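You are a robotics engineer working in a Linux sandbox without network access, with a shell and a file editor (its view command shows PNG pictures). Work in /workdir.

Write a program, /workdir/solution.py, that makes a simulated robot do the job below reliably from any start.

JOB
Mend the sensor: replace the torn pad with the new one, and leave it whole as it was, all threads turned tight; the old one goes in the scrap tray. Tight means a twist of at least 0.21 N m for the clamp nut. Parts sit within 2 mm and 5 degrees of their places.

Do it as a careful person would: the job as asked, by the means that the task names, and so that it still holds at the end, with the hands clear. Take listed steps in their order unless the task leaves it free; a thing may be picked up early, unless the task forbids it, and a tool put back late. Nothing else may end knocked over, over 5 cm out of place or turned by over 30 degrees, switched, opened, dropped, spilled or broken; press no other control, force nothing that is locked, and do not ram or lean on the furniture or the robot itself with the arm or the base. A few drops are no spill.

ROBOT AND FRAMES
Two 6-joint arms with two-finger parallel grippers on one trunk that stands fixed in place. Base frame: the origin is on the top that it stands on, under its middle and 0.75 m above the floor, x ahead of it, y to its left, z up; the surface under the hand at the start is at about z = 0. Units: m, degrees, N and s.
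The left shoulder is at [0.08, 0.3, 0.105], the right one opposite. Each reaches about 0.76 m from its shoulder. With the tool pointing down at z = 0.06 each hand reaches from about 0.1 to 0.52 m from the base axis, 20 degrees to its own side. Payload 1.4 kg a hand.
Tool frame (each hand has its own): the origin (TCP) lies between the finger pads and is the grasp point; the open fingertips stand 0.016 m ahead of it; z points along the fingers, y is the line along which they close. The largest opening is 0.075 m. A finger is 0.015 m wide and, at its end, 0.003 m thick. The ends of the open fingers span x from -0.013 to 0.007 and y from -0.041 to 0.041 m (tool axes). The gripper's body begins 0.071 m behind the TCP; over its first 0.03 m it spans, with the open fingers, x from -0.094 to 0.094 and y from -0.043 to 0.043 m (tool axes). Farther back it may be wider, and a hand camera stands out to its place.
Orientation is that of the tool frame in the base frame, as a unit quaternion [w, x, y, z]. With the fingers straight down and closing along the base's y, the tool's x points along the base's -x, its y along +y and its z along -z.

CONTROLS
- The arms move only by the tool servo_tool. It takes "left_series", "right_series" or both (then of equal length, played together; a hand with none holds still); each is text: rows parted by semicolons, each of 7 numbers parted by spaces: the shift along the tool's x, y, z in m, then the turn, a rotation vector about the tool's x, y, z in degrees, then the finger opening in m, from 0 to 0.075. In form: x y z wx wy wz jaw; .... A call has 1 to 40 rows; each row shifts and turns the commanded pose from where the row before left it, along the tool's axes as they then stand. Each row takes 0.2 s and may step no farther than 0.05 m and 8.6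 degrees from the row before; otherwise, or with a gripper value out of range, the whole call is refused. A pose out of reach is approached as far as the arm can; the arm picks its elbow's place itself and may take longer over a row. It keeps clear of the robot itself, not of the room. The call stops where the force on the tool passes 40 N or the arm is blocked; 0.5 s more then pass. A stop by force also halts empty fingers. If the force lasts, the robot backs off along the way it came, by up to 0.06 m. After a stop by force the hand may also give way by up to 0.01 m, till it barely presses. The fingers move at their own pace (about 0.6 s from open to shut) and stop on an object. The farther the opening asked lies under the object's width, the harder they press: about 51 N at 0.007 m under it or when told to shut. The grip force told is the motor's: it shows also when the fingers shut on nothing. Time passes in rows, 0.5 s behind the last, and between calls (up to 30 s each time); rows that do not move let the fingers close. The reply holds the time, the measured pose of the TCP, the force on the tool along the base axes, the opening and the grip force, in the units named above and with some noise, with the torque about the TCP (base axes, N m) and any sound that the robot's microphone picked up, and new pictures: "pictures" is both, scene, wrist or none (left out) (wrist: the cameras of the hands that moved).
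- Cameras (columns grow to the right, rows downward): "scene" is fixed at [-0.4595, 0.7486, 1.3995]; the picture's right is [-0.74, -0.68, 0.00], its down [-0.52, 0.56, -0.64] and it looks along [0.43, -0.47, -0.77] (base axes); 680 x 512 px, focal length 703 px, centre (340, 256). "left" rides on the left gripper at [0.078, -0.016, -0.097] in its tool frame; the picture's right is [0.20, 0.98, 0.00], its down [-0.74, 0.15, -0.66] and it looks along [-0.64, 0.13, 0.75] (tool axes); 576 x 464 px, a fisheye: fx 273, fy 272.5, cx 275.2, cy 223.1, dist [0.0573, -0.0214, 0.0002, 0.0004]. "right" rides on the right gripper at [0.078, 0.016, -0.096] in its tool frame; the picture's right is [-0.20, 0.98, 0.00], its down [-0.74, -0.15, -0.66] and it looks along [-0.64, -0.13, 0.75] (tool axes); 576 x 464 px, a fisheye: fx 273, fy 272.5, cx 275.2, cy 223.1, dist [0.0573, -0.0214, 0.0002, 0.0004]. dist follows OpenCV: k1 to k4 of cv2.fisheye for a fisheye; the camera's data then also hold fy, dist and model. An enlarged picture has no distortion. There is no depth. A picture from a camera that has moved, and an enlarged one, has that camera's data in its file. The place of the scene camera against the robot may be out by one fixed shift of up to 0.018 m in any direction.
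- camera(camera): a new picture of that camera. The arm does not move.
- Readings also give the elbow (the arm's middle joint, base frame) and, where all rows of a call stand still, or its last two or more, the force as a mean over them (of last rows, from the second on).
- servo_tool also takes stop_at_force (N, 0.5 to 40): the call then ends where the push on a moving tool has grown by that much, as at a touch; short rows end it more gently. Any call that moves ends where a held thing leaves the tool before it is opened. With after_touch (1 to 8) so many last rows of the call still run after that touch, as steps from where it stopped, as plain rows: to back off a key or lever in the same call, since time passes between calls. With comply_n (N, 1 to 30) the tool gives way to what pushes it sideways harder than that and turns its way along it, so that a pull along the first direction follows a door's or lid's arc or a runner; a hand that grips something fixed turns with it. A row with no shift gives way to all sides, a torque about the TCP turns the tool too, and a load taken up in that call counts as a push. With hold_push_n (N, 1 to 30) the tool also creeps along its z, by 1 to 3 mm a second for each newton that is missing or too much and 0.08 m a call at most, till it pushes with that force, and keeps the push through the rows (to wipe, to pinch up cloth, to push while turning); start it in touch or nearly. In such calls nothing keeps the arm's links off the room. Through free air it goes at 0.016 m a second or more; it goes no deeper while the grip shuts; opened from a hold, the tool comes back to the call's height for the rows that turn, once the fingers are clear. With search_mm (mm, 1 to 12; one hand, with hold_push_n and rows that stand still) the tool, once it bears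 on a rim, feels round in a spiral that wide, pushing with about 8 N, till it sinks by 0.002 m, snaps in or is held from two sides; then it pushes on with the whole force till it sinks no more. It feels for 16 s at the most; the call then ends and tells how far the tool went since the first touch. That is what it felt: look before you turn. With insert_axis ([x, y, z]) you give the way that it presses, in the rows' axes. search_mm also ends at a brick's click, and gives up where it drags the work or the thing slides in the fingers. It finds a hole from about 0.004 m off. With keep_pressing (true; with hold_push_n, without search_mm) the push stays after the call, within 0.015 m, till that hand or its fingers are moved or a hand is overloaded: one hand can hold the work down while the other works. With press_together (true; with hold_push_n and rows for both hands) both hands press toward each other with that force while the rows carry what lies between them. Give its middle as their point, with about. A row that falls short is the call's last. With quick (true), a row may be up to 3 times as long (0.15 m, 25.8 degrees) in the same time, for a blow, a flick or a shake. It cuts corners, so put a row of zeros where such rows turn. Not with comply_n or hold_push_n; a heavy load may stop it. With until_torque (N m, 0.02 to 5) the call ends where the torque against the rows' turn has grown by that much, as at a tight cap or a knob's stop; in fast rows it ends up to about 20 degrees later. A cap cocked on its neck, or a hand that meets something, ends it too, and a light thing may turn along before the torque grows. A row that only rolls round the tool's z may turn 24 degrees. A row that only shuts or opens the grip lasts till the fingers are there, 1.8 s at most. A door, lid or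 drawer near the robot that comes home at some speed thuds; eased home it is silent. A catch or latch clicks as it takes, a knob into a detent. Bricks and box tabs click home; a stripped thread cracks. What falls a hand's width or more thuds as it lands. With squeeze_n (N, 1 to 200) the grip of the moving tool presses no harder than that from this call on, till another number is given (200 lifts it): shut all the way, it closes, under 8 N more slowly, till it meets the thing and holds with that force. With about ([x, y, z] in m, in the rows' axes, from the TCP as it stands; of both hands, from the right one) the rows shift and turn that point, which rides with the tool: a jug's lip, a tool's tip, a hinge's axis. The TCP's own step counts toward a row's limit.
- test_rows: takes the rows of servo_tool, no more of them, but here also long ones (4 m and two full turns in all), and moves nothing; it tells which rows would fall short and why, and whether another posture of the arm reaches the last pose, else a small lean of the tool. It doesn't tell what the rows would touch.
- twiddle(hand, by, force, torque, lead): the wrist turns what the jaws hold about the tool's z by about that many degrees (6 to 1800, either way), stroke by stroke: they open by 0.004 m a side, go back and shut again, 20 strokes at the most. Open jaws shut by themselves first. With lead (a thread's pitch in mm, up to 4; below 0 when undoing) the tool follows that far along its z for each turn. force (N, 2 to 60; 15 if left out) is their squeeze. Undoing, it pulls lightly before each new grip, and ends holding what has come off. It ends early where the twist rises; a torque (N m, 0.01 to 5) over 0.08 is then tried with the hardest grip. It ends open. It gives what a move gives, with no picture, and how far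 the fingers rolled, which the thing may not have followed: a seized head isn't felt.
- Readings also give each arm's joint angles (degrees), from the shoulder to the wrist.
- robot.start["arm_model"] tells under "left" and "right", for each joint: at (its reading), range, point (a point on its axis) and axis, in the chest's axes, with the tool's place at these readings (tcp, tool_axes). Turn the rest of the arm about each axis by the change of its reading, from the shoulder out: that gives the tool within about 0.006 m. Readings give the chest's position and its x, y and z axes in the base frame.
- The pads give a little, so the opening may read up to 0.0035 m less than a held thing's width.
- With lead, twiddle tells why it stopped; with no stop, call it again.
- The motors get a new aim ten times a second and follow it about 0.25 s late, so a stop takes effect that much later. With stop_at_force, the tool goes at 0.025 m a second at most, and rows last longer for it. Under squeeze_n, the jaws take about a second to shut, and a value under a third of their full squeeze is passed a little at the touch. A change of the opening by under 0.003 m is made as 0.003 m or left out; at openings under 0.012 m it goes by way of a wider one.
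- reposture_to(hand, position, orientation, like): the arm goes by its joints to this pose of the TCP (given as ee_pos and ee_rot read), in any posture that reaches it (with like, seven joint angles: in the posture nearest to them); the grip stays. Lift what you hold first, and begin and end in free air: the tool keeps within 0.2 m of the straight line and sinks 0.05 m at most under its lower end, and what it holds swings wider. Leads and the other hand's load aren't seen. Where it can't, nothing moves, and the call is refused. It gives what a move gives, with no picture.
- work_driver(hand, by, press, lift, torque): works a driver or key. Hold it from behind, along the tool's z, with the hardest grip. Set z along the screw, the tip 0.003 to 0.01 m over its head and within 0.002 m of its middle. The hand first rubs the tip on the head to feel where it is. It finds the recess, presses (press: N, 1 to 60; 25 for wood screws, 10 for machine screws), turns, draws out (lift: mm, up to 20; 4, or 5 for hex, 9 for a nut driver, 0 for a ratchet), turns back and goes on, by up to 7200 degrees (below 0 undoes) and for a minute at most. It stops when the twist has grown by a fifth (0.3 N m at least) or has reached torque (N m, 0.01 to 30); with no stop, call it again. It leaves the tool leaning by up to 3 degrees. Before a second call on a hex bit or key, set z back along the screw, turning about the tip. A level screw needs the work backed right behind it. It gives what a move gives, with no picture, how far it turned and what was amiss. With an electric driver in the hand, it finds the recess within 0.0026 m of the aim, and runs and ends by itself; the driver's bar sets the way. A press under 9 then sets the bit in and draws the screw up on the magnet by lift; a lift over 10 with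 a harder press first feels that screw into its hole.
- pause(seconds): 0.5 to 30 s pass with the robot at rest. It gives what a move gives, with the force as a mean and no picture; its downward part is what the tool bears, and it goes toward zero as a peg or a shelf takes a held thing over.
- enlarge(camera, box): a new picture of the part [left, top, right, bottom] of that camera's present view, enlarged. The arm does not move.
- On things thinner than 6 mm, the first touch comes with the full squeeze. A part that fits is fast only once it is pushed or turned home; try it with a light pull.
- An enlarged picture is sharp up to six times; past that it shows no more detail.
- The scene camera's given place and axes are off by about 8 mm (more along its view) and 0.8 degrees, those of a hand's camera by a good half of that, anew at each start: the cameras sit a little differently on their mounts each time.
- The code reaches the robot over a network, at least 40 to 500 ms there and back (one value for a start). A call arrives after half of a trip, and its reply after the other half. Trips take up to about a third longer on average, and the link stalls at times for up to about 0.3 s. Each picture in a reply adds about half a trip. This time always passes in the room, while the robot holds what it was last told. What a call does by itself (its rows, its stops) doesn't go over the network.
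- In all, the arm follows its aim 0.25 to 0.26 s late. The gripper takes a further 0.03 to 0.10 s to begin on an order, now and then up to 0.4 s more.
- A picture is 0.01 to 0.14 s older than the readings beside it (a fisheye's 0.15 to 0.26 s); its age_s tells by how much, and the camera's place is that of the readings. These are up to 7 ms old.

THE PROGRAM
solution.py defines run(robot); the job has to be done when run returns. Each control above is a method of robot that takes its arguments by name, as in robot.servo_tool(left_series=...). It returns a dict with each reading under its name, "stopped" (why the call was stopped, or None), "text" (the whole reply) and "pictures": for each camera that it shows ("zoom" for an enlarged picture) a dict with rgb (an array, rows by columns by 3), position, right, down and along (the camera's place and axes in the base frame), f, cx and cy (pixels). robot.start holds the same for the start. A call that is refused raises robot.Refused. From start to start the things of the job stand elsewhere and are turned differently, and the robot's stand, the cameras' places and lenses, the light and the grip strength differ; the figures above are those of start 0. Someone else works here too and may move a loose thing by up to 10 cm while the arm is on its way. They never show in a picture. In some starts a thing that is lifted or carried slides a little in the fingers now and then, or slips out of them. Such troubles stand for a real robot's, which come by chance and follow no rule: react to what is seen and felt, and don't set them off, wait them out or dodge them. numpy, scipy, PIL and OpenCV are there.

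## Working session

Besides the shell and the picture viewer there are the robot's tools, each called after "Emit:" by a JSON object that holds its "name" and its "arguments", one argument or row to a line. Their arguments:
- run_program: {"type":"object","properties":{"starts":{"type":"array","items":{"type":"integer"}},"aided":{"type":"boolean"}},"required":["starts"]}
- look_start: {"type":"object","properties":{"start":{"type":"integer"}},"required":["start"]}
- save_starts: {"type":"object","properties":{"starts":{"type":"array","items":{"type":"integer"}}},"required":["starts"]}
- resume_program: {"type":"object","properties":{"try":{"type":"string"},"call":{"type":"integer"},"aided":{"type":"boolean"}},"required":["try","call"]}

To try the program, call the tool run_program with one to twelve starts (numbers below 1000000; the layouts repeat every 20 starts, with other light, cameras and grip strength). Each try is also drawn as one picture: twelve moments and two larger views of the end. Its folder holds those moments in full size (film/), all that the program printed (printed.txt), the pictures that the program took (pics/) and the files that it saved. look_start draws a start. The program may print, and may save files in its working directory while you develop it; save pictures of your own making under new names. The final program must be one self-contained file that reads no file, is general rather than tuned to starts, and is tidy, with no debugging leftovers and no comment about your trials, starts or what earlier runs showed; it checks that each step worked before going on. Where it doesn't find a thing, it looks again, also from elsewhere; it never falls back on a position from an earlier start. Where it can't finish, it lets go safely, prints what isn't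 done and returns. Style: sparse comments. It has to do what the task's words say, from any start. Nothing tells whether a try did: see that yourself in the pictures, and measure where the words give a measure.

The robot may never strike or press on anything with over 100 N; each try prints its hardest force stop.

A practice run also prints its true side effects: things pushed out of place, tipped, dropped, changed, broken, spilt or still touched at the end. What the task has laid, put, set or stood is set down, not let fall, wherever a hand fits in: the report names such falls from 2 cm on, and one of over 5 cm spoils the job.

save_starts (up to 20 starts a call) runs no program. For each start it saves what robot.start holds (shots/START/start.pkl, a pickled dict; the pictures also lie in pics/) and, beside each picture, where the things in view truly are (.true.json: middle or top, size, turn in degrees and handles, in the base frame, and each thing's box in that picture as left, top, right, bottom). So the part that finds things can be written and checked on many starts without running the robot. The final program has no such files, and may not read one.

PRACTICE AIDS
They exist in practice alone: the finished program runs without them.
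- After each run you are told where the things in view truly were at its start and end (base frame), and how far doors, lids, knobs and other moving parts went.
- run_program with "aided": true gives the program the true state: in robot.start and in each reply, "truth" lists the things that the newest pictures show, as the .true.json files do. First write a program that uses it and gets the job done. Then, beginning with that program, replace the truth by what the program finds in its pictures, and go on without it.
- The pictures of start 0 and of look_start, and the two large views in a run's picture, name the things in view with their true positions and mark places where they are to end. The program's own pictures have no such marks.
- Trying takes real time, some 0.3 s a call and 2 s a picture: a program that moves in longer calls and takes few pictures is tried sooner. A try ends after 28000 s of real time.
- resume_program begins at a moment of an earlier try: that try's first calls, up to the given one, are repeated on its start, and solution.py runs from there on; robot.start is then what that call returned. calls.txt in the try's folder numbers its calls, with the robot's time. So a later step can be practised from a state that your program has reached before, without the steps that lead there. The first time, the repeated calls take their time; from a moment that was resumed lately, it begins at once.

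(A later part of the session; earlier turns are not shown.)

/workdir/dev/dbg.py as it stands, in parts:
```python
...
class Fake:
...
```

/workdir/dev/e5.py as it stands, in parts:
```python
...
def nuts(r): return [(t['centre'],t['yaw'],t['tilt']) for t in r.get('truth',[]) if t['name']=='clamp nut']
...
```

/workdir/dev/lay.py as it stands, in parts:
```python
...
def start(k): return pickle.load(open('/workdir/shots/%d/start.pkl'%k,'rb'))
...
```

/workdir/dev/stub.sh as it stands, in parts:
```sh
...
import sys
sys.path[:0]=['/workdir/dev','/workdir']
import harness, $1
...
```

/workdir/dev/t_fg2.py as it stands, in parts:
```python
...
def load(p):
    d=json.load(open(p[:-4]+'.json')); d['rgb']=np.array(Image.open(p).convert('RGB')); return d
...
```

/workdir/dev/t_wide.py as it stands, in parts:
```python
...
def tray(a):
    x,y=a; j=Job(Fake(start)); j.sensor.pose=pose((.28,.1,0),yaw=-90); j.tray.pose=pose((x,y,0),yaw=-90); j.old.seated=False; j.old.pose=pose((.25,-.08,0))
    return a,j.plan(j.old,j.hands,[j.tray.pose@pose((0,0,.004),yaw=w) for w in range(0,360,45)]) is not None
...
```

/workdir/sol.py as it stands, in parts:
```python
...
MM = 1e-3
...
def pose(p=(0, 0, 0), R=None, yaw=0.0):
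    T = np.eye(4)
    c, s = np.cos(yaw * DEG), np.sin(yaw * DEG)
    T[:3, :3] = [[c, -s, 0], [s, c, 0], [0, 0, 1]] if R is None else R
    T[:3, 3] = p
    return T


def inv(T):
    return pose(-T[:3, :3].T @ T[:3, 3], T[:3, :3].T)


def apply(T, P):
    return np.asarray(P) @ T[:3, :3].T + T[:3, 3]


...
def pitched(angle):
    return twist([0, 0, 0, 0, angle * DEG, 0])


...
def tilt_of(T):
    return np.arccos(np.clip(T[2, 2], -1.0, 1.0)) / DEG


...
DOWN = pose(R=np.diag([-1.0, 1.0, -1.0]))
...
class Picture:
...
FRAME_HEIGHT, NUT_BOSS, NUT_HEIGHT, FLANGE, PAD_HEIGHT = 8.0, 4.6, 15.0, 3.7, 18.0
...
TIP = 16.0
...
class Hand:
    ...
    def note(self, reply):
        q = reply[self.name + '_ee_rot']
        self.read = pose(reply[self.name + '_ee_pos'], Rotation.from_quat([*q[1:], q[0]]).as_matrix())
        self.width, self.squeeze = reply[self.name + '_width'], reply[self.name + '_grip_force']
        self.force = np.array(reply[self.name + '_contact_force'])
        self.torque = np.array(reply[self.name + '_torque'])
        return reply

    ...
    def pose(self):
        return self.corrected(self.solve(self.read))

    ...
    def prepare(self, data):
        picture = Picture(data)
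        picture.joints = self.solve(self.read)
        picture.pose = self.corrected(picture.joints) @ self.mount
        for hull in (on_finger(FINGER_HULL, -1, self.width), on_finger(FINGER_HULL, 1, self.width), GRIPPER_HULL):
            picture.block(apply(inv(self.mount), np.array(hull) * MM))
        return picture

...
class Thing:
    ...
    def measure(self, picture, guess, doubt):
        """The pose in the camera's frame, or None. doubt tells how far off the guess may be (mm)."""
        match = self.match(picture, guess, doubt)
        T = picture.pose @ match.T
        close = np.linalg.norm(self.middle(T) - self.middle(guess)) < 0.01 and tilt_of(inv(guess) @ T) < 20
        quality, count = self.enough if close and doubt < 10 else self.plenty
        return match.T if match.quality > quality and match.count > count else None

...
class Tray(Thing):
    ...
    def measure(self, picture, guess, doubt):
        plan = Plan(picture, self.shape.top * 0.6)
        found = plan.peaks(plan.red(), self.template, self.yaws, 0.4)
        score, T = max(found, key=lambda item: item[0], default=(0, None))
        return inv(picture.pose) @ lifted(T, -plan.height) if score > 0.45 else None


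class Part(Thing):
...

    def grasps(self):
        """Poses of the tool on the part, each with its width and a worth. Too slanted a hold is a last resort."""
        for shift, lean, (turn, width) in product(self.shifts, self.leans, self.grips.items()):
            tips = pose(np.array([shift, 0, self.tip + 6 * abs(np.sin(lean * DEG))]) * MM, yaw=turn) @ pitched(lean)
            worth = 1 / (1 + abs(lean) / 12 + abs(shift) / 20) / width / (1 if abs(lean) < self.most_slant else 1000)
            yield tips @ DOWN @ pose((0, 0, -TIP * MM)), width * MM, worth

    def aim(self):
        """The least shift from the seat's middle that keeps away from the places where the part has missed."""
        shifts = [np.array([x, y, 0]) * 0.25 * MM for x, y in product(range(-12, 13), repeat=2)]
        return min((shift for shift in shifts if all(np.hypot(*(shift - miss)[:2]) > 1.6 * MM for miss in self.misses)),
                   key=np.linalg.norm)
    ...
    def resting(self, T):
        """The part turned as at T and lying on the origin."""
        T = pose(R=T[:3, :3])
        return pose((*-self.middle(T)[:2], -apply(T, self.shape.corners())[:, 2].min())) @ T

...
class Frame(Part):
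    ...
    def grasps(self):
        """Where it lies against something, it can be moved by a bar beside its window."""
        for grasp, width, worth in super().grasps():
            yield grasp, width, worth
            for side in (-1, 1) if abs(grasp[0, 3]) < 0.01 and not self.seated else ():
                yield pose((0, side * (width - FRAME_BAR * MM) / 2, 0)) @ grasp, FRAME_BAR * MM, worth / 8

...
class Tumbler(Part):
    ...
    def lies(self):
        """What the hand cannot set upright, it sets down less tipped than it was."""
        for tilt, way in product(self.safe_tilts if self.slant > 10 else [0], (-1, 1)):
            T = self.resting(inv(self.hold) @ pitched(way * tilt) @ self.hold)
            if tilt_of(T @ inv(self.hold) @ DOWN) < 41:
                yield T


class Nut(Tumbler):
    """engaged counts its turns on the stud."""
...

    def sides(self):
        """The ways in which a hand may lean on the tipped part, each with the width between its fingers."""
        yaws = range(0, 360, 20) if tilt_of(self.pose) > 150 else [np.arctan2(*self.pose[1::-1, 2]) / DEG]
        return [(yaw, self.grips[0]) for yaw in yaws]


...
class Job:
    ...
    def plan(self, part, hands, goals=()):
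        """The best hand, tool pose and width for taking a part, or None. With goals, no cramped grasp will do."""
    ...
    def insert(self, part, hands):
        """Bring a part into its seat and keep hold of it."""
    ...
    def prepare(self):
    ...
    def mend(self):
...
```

View /workdir/pics/m.png

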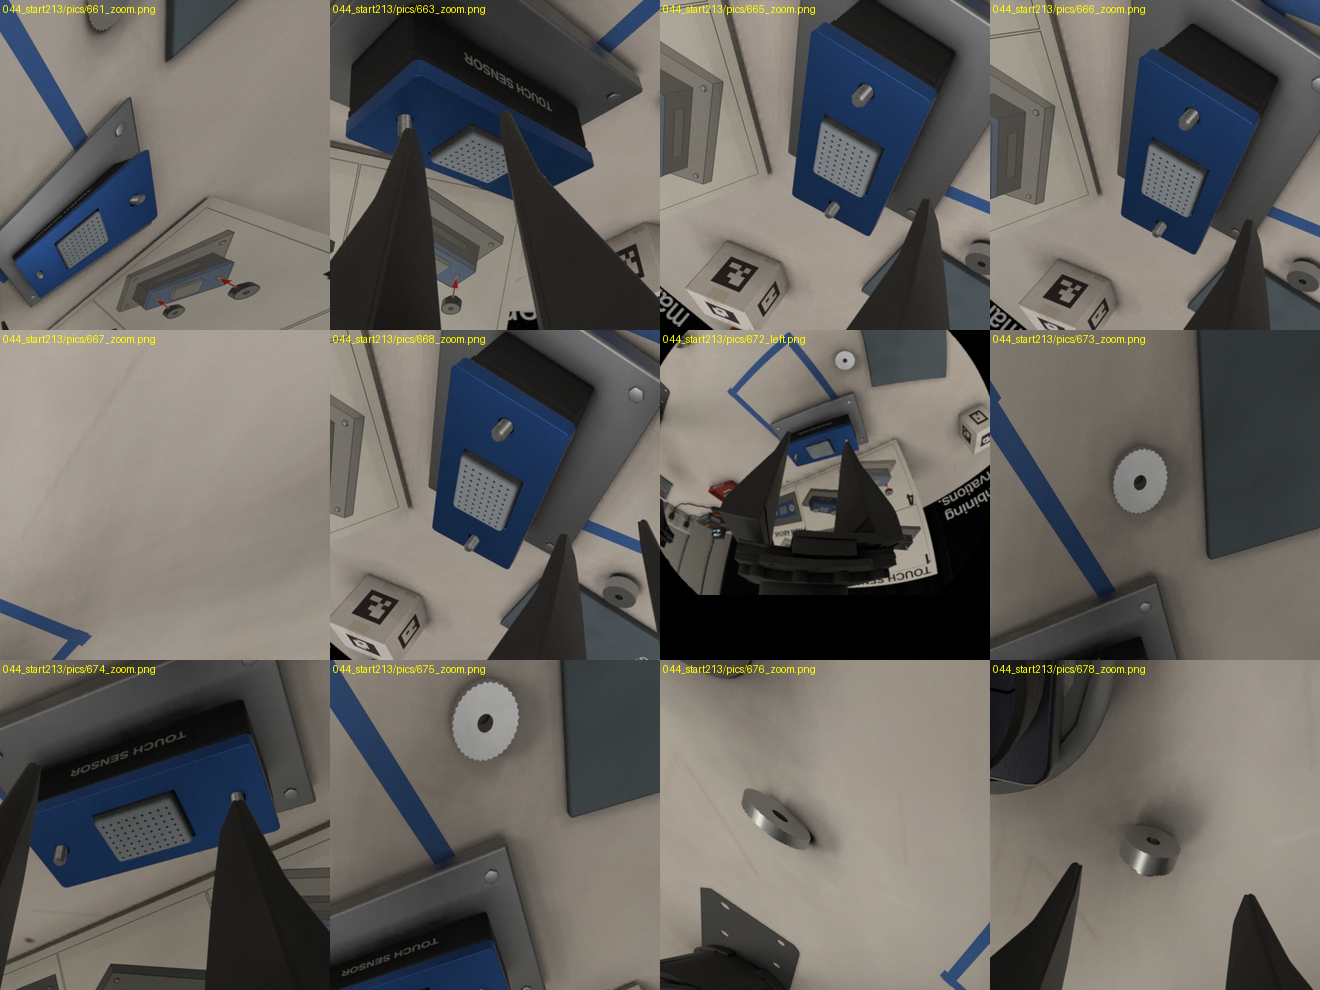

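View /workdir/runs/044_start213/film.png

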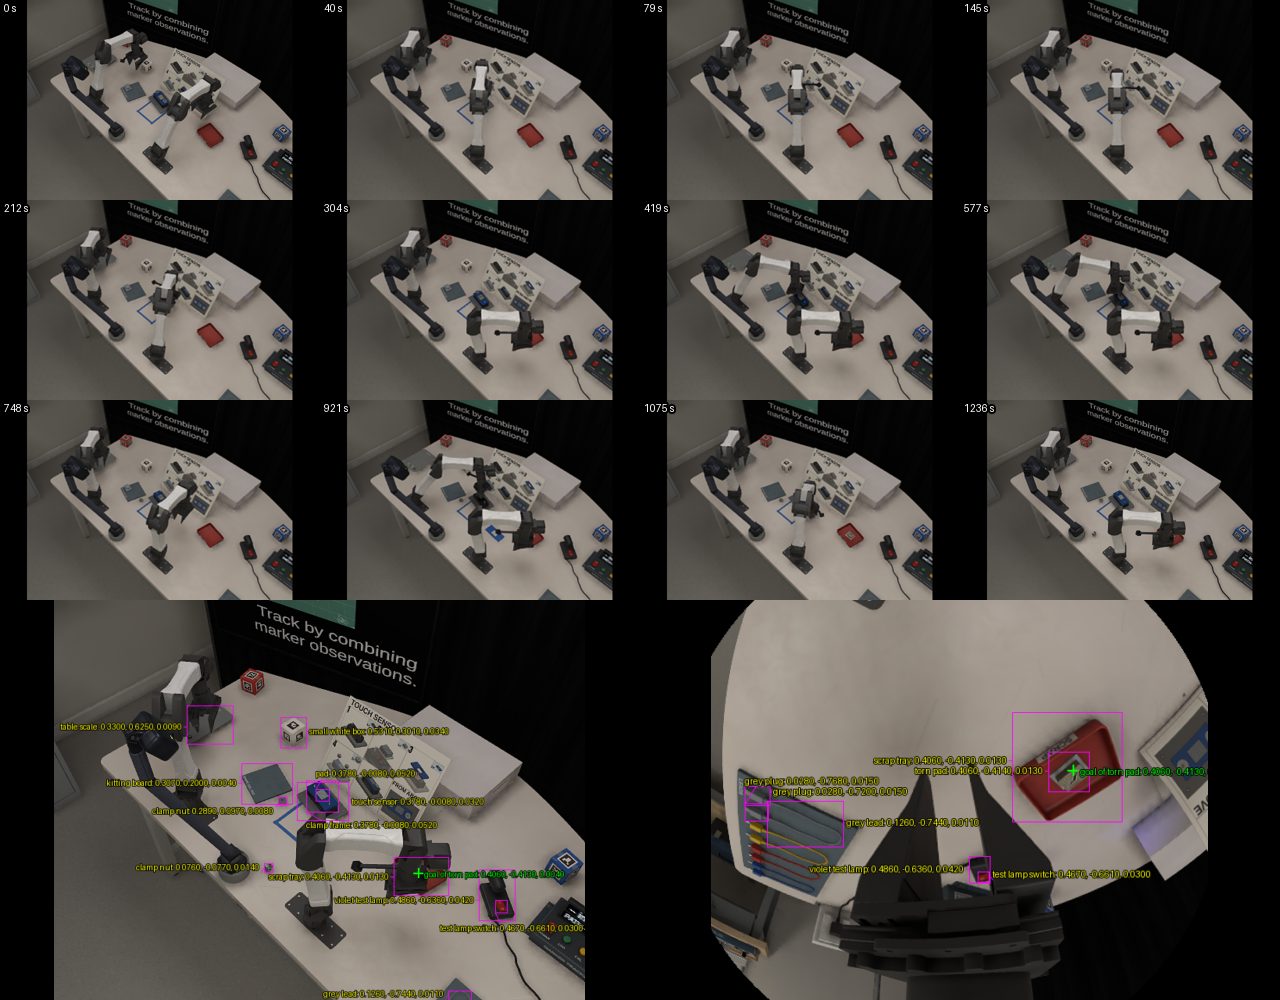

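```bash
cd /workdir && cat > dev/t_map2.py <<'E'
import sys; sys.path[:0]=['dev','.']
from dbg import *
import pickle
st=pickle.load(open('shots/197/start.pkl','rb')); J=Job(Fake(st)); J.sensor.pose=pose((0.3,-0.9,0)); J.tray.pose=pose((0.3,-1.2,0))
part=J.nuts[0]; part.seated=False; tilt=float(sys.argv[1])
for x in np.arange(0.48,-0.09,-0.04):
    row=''
    for y in np.arange(0.56,-0.03,-0.04):
        n=0
        for yaw in range(0,360,40):
            part.pose=pose((x,y,0),yaw=yaw)@part.resting(pitched(tilt)); n+=J.plan(part,J.hands) is not None
        row+=' '+('#' if n==9 else '.' if n==0 else '%d'%n)
    print('%5.2f'%x,row,flush=True)
E
cat > /tmp/n.py <<'E'
import sys,json; sys.path[:0]=['dev','.']
from dbg import *
import pickle
from PIL import Image
d=json.load(open('runs/044_start213/pics/678_zoom.json')); print(d)
d['rgb']=np.array(Image.open('runs/044_start213/pics/678_zoom.png').convert('RGB'))
pic=Picture(d); pic.pose=pic.given
n=Nut(1); n.seated=False
T=n.measure(pic,pose((0.076,-0.077,0))@n.resting(pitched(90)),20)
T=pic.pose@T; print(T.round(3),tilt_of(T))
E
python /tmp/n.py; time (python dev/t_map2.py 90 > /tmp/m1 & python dev/t_map2.py 39 > /tmp/m2; wait; paste /tmp/m1 /tmp/m2)
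```

```text
{'position': [0.0601, 0.0401, 0.2155], 'right': [0.9677, 0.252, 0.0065], 'down': [0.1865, -0.7325, 0.6546], 'along': [0.1697, -0.6323, -0.7559], 'f': 790.6, 'cx': 299.0, 'cy': 489.4, 'age_s': 0.171}
 0.48  # # # # # # # # # # # # # # 8	 0.48  # # # # # # # # # # # # # # 8
 0.44  # # # # # # # # # # # # # # #	 0.44  # # # # # # # # # # # # # # #
 0.40  # # # # # # # # # # # # # # #	 0.40  # # # # # # # # # # # # # # #
 0.36  # # # # # # # # # # # # # # #	 0.36  # # # # # # # # # # # # # # #
 0.32  # # # # # # # # # # # # # # #	 0.32  # # # # # # # # # # # # # # #
 0.28  # # # # # # # # # # # # # # #	 0.28  # # # # # # # # # # # # # # #
 0.24  # # # # # # # # # # # # # # #	 0.24  # # # # # # # # # # # # # # #
 0.20  # # # # # # # # # # # # # # #	 0.20  # # # # # # # # # # # # # # #
 0.16  # # # # # 5 5 5 5 # # # # # #	 0.16  # # # # # 5 5 5 5 # # # # # #
 0.12  # # # # 5 3 . . 4 5 # # # 6 7	 0.12  # # # # 5 3 . . 4 5 # # # 6 7
 0.08  # # # # 5 . . . . 4 7 8 6 2 1	 0.08  # # # # 5 . . . . 4 7 8 6 2 1
 0.04  # # # # 4 . . . . 2 6 5 1 . .	 0.04  # # # # 4 . . . . 2 6 5 1 . .
 0.00  # # # # 4 1 . . 3 4 5 4 . . .	 0.00  # # # # 4 1 . . 3 4 5 4 . . .
-0.04  # # # # 7 2 2 3 3 # # 6 1 . .	-0.04  # # # # 7 2 2 3 3 # # 6 1 . .
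-0.08  # # # # 7 3 1 6 # # # 8 6 2 2	-0.08  # # # # 7 3 1 6 # # # 8 6 2 2Traceback (most recent call last):
  File "/tmp/n.py", line 10, in <module>
    T=pic.pose@T; print(T.round(3),tilt_of(T))
      ~~~~~~~~^~
ValueError: matmul: Input operand 1 does not have enough dimensions (has 0, gufunc core with signature (n?,k),(k,m?)->(n?,m?) requires 1)

real	5m14.578s
user	10m13.282s
sys	0m0.191s
```

```bash
cd /workdir && cat > /tmp/e.py <<'E'
import sys
sys.path.insert(0,'/workdir/dev'); from ed import F
with F('50_things.py') as f:
    f.rep('''        """What the hand cannot set upright, it sets down less tipped than it was."""
''','''        """What the hand cannot set upright, it sets down less tipped than it was, or else as it was."""
''')
    f.rep('''            if tilt_of(T @ inv(self.hold) @ DOWN) < 41:
                yield T
''','''            if tilt_of(T @ inv(self.hold) @ DOWN) < 41:
                yield T
        yield self.resting(self.pose)
''')
    f.rep('''    def sides(self):
        """The ways in which a hand may lean on the tipped part''','''    def grasps(self):
        """One that has rolled on its rim into a cramped place can be carried off by its faces."""
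        yield from super().grasps()
        if self.tipped and abs(tilt_of(self.pose) - 90) < 15:
            middle = apply(self.pose, [0, 0, self.shape.top / 2])
            for (yaw, _), turn, lean in product(self.sides(), (-90, 90), range(-36, 37, 6)):
                T = pose(middle, yaw=yaw + turn) @ pitched(lean) @ DOWN @ pose((0, 0, (6 - TIP) * MM))
                yield inv(self.pose) @ T, NUT_HEIGHT * MM, 0.005 / (1 + abs(lean) / 12)

    def sides(self):
        """The ways in which a hand may lean on the tipped part''')
E
python /tmp/e.py && dev/build.sh && awk 'length>120' sol.py
cat > dev/r213.py <<'E'
"""Dev only: goes on from the end of try 044_start213."""
import sol, full, pickle, numpy as np
from sol import *
def run(robot):
    full.R[0]=robot; now=robot.start; robot.start=pickle.load(open('/workdir/shots/213/start.pkl','rb'))
    job=Job(robot)
    for h in job.hands: h.note(now); h.command=h.read; h.jaw=min(h.width,0.075)
    job.old.seated=False; job.old.pose=pose((.406,-.414,.004),yaw=88); job.new.seated=True; job.new.pose=pose((.378,-.008,.043),yaw=78)
    for nut,p in zip(job.nuts,((0.076,-0.077),(0.289,0.097))): nut.seated=False; nut.pose=pose((*p,0)); nut.doubted=True; nut.hold=pose()
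    job.prepare(); job.mend(); full.log('END')
E
dev/stub.sh r213; sed -i 's/np.arange(0.48,-0.09,-0.04)/np.arange(0.16,-0.01,-0.04)/; s/np.arange(0.56,-0.03,-0.04)/np.arange(0.40,-0.03,-0.04)/' dev/t_map2.py; (python dev/t_map2.py 90 > /tmp/m1 2>&1 &)
```

```text
(no output)
```

Emit:
{"name": "save_starts", "arguments": {
  "starts": [213]
}}

```text
shots/213: start.pkl, pics/000_scene.true.json, pics/000_right.true.json, pics/000_left.true.json
```

Emit:
{"name": "resume_program", "arguments": {
  "try": "044_start213",
  "call": 623,
  "aided": true
}}

```text
start 213: the program ran to its end; ended at 1244 s after 3 calls; force stops 0; side effects: none; picture: runs/046_start213/film.png
truly, at the start (base frame, m): touch sensor middle [0.378, -0.008, 0.032], turned -102.0 degrees; pad middle [0.299, 0.254, 0.017], turned -100.0 degrees; clamp frame middle [0.378, -0.008, 0.052], turned -102.0 degrees; clamp nut middle [0.387, 0.037, 0.063], turned -102.0 degrees; clamp nut middle [0.368, -0.053, 0.063], turned -102.0 degrees; torn pad middle [0.378, -0.008, 0.052], turned -102.0 degrees; scrap top [0.406, -0.413, 0.004], turned -102.0 degrees; small white box middle [0.531, 0.301, 0.034], turned -90.0 degrees; scrap tray middle [0.406, -0.413, 0.013], turned -102.0 degrees; kitting board middle [0.306, 0.2, 0.004], turned -108.0 degrees; leaflet middle [0.575, -0.1, 0.133], turned -90.0 degrees; table scale middle [0.33, 0.625, 0.009], turned -90.0 degrees; violet test lamp middle [0.486, -0.636, 0.042], turned 142.0 degrees; test lamp switch middle [0.467, -0.661, 0.03], turned to 7.0 degrees (shut -7.0, open 7.0); mailer box lid middle [0.79, -0.197, 0.075], turned to -0.0 degrees (shut 0.0, open 125.0); red marker box middle [0.615, 0.64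, 0.034], turned -76.0 degrees
truly, at the end (base frame, m): touch sensor middle [0.378, -0.008, 0.032], turned -102.0 degrees; pad middle [0.378, -0.008, 0.052], turned 78.0 degrees; clamp frame middle [0.378, -0.008, 0.052], turned -103.0 degrees; clamp nut middle [0.289, 0.097, 0.008], turned -27.0 degrees; clamp nut middle [0.076, -0.077, 0.014], turned -6.0 degrees; torn pad middle [0.406, -0.414, 0.013], turned 88.0 degrees; scrap top [0.406, -0.413, 0.004], turned -102.0 degrees; kitting board middle [0.307, 0.2, 0.004], turned -109.0 degrees; scrap tray middle [0.406, -0.413, 0.013], turned -102.0 degrees; leaflet middle [0.575, -0.1, 0.133], turned -90.0 degrees; grey lead middle [0.126, -0.744, 0.011]; grey plug middle [0.028, -0.72, 0.015], turned -90.0 degrees; test lamp switch middle [0.467, -0.661, 0.03], turned to 7.0 degrees (shut -7.0, open 7.0); violet test lamp middle [0.486, -0.636, 0.042], turned 142.0 degrees; grey plug middle [0.028, -0.768, 0.015], turned -90.0 degrees; small white box middle [0.531, 0.301, 0.034], turned -90.0 degrees
truly, parts that move: test lamp switch turns from -7 (shut) to 7 (open) degrees: 7 at the start, 7 to 7 on the way, 7 at the end; mailer box lid turns from 0 (shut) to 125 (open) degrees: -0 at the start, -0 to -0 on the way, -0 at the end; tracker power switch turns from -7 (shut) to 7 (open) degrees: -7 at the start, -7 to -7 on the way, -7 at the end; table scale tare button slides from 0 (shut) to 2 (open) mm: -0 at the start, -0 to -0 on the way, -0 at the end
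CRASH
```

```bash
cd /workdir; cp dev/sol_v14.py solution.py; tail -30 runs/046_start213/out.txt; cat dev/r213.py; cat dev/stub.sh; cat /tmp/m1
```

```text
    job.prepare(); job.mend(); full.log('END')
    ~~~~~~~~~~~^^
  File "/workdir/dev/full.py", line 21, in g
    try: r=f(self,*a,**k)
           ~^^^^^^^^^^^^^
  File "/workdir/sol.py", line 1844, in prepare
    self.wake(hand)
    ~~~~~~~~~^^^^^^
  File "/workdir/dev/full.py", line 21, in g
    try: r=f(self,*a,**k)
           ~^^^^^^^^^^^^^
  File "/workdir/sol.py", line 1834, in wake
    self.learn(*self.search(self.sensor, between if self.sensor.pose is None else self.sensor.pose[:3, 3], [hand]))
                ~~~~~~~~~~~^^^^^^^^^^^^^^^^^^^^^^^^^^^^^^^^^^^^^^^^^^^^^^^^^^^^^^^^^^^^^^^^^^^^^^^^^^^^^^^^^^^^^^^
  File "/workdir/sol.py", line 1382, in search
    for guess in thing.candidates(self.survey(hand, view, thing), self.sensor):
                                  ~~~~~~~~~~~^^^^^^^^^^^^^^^^^^^
  File "/workdir/sol.py", line 1363, in survey
    picture = self.look(hand, thing)
  File "/workdir/sol.py", line 1340, in look
    if thing is self.tray and part.lies_on(thing) or thing is self.sensor and self.in_the_way(part):
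                                                                              ~~~~~~~~~~~~~~~^^^^^^
  File "/workdir/sol.py", line 1852, in in_the_way
    return PLATE.distance(apply(inv(self.sensor.pose) @ part.pose, part.shape.corners())[:, :2]).min() < margin
                                ~~~^^^^^^^^^^^^^^^^^^
  File "/workdir/sol.py", line 40, in inv
    return pose(-T[:3, :3].T @ T[:3, 3], T[:3, :3].T)
                 ~^^^^^^^^
TypeError: 'NoneType' object is not subscriptable
real 9 s
"""Dev only: goes on from the end of try 044_start213."""
import sol, full, pickle, numpy as np
from sol import *
def run(robot):
    full.R[0]=robot; now=robot.start; robot.start=pickle.load(open('/workdir/shots/213/start.pkl','rb'))
    job=Job(robot)
    for h in job.hands: h.note(now); h.command=h.read; h.jaw=min(h.width,0.075)
    job.old.seated=False; job.old.pose=pose((.406,-.414,.004),yaw=88); job.new.seated=True; job.new.pose=pose((.378,-.008,.043),yaw=78)
    for nut,p in zip(job.nuts,((0.076,-0.077),(0.289,0.097))): nut.seated=False; nut.pose=pose((*p,0)); nut.doubted=True; nut.hold=pose()
    job.prepare(); job.mend(); full.log('END')
#!/bin/bash
# stub.sh MODULE [RUN CALL]
A=""; [ -n "$2" ] && A=",'$2',$3"
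cat > /workdir/solution.py <<F
import sys
sys.path[:0]=['/workdir/dev','/workdir']
import harness, $1
def run(robot): harness.go(robot,$1.run$A)
F
 0.16  # # # # # # # # # # #
 0.12  # 7 . . 7 # # # # # #
 0.08  # . . . . 8 # # # 5 3
 0.04  # . . . . 7 # # 2 . .
-0.00  8 3 . . 7 8 # # . . .
```

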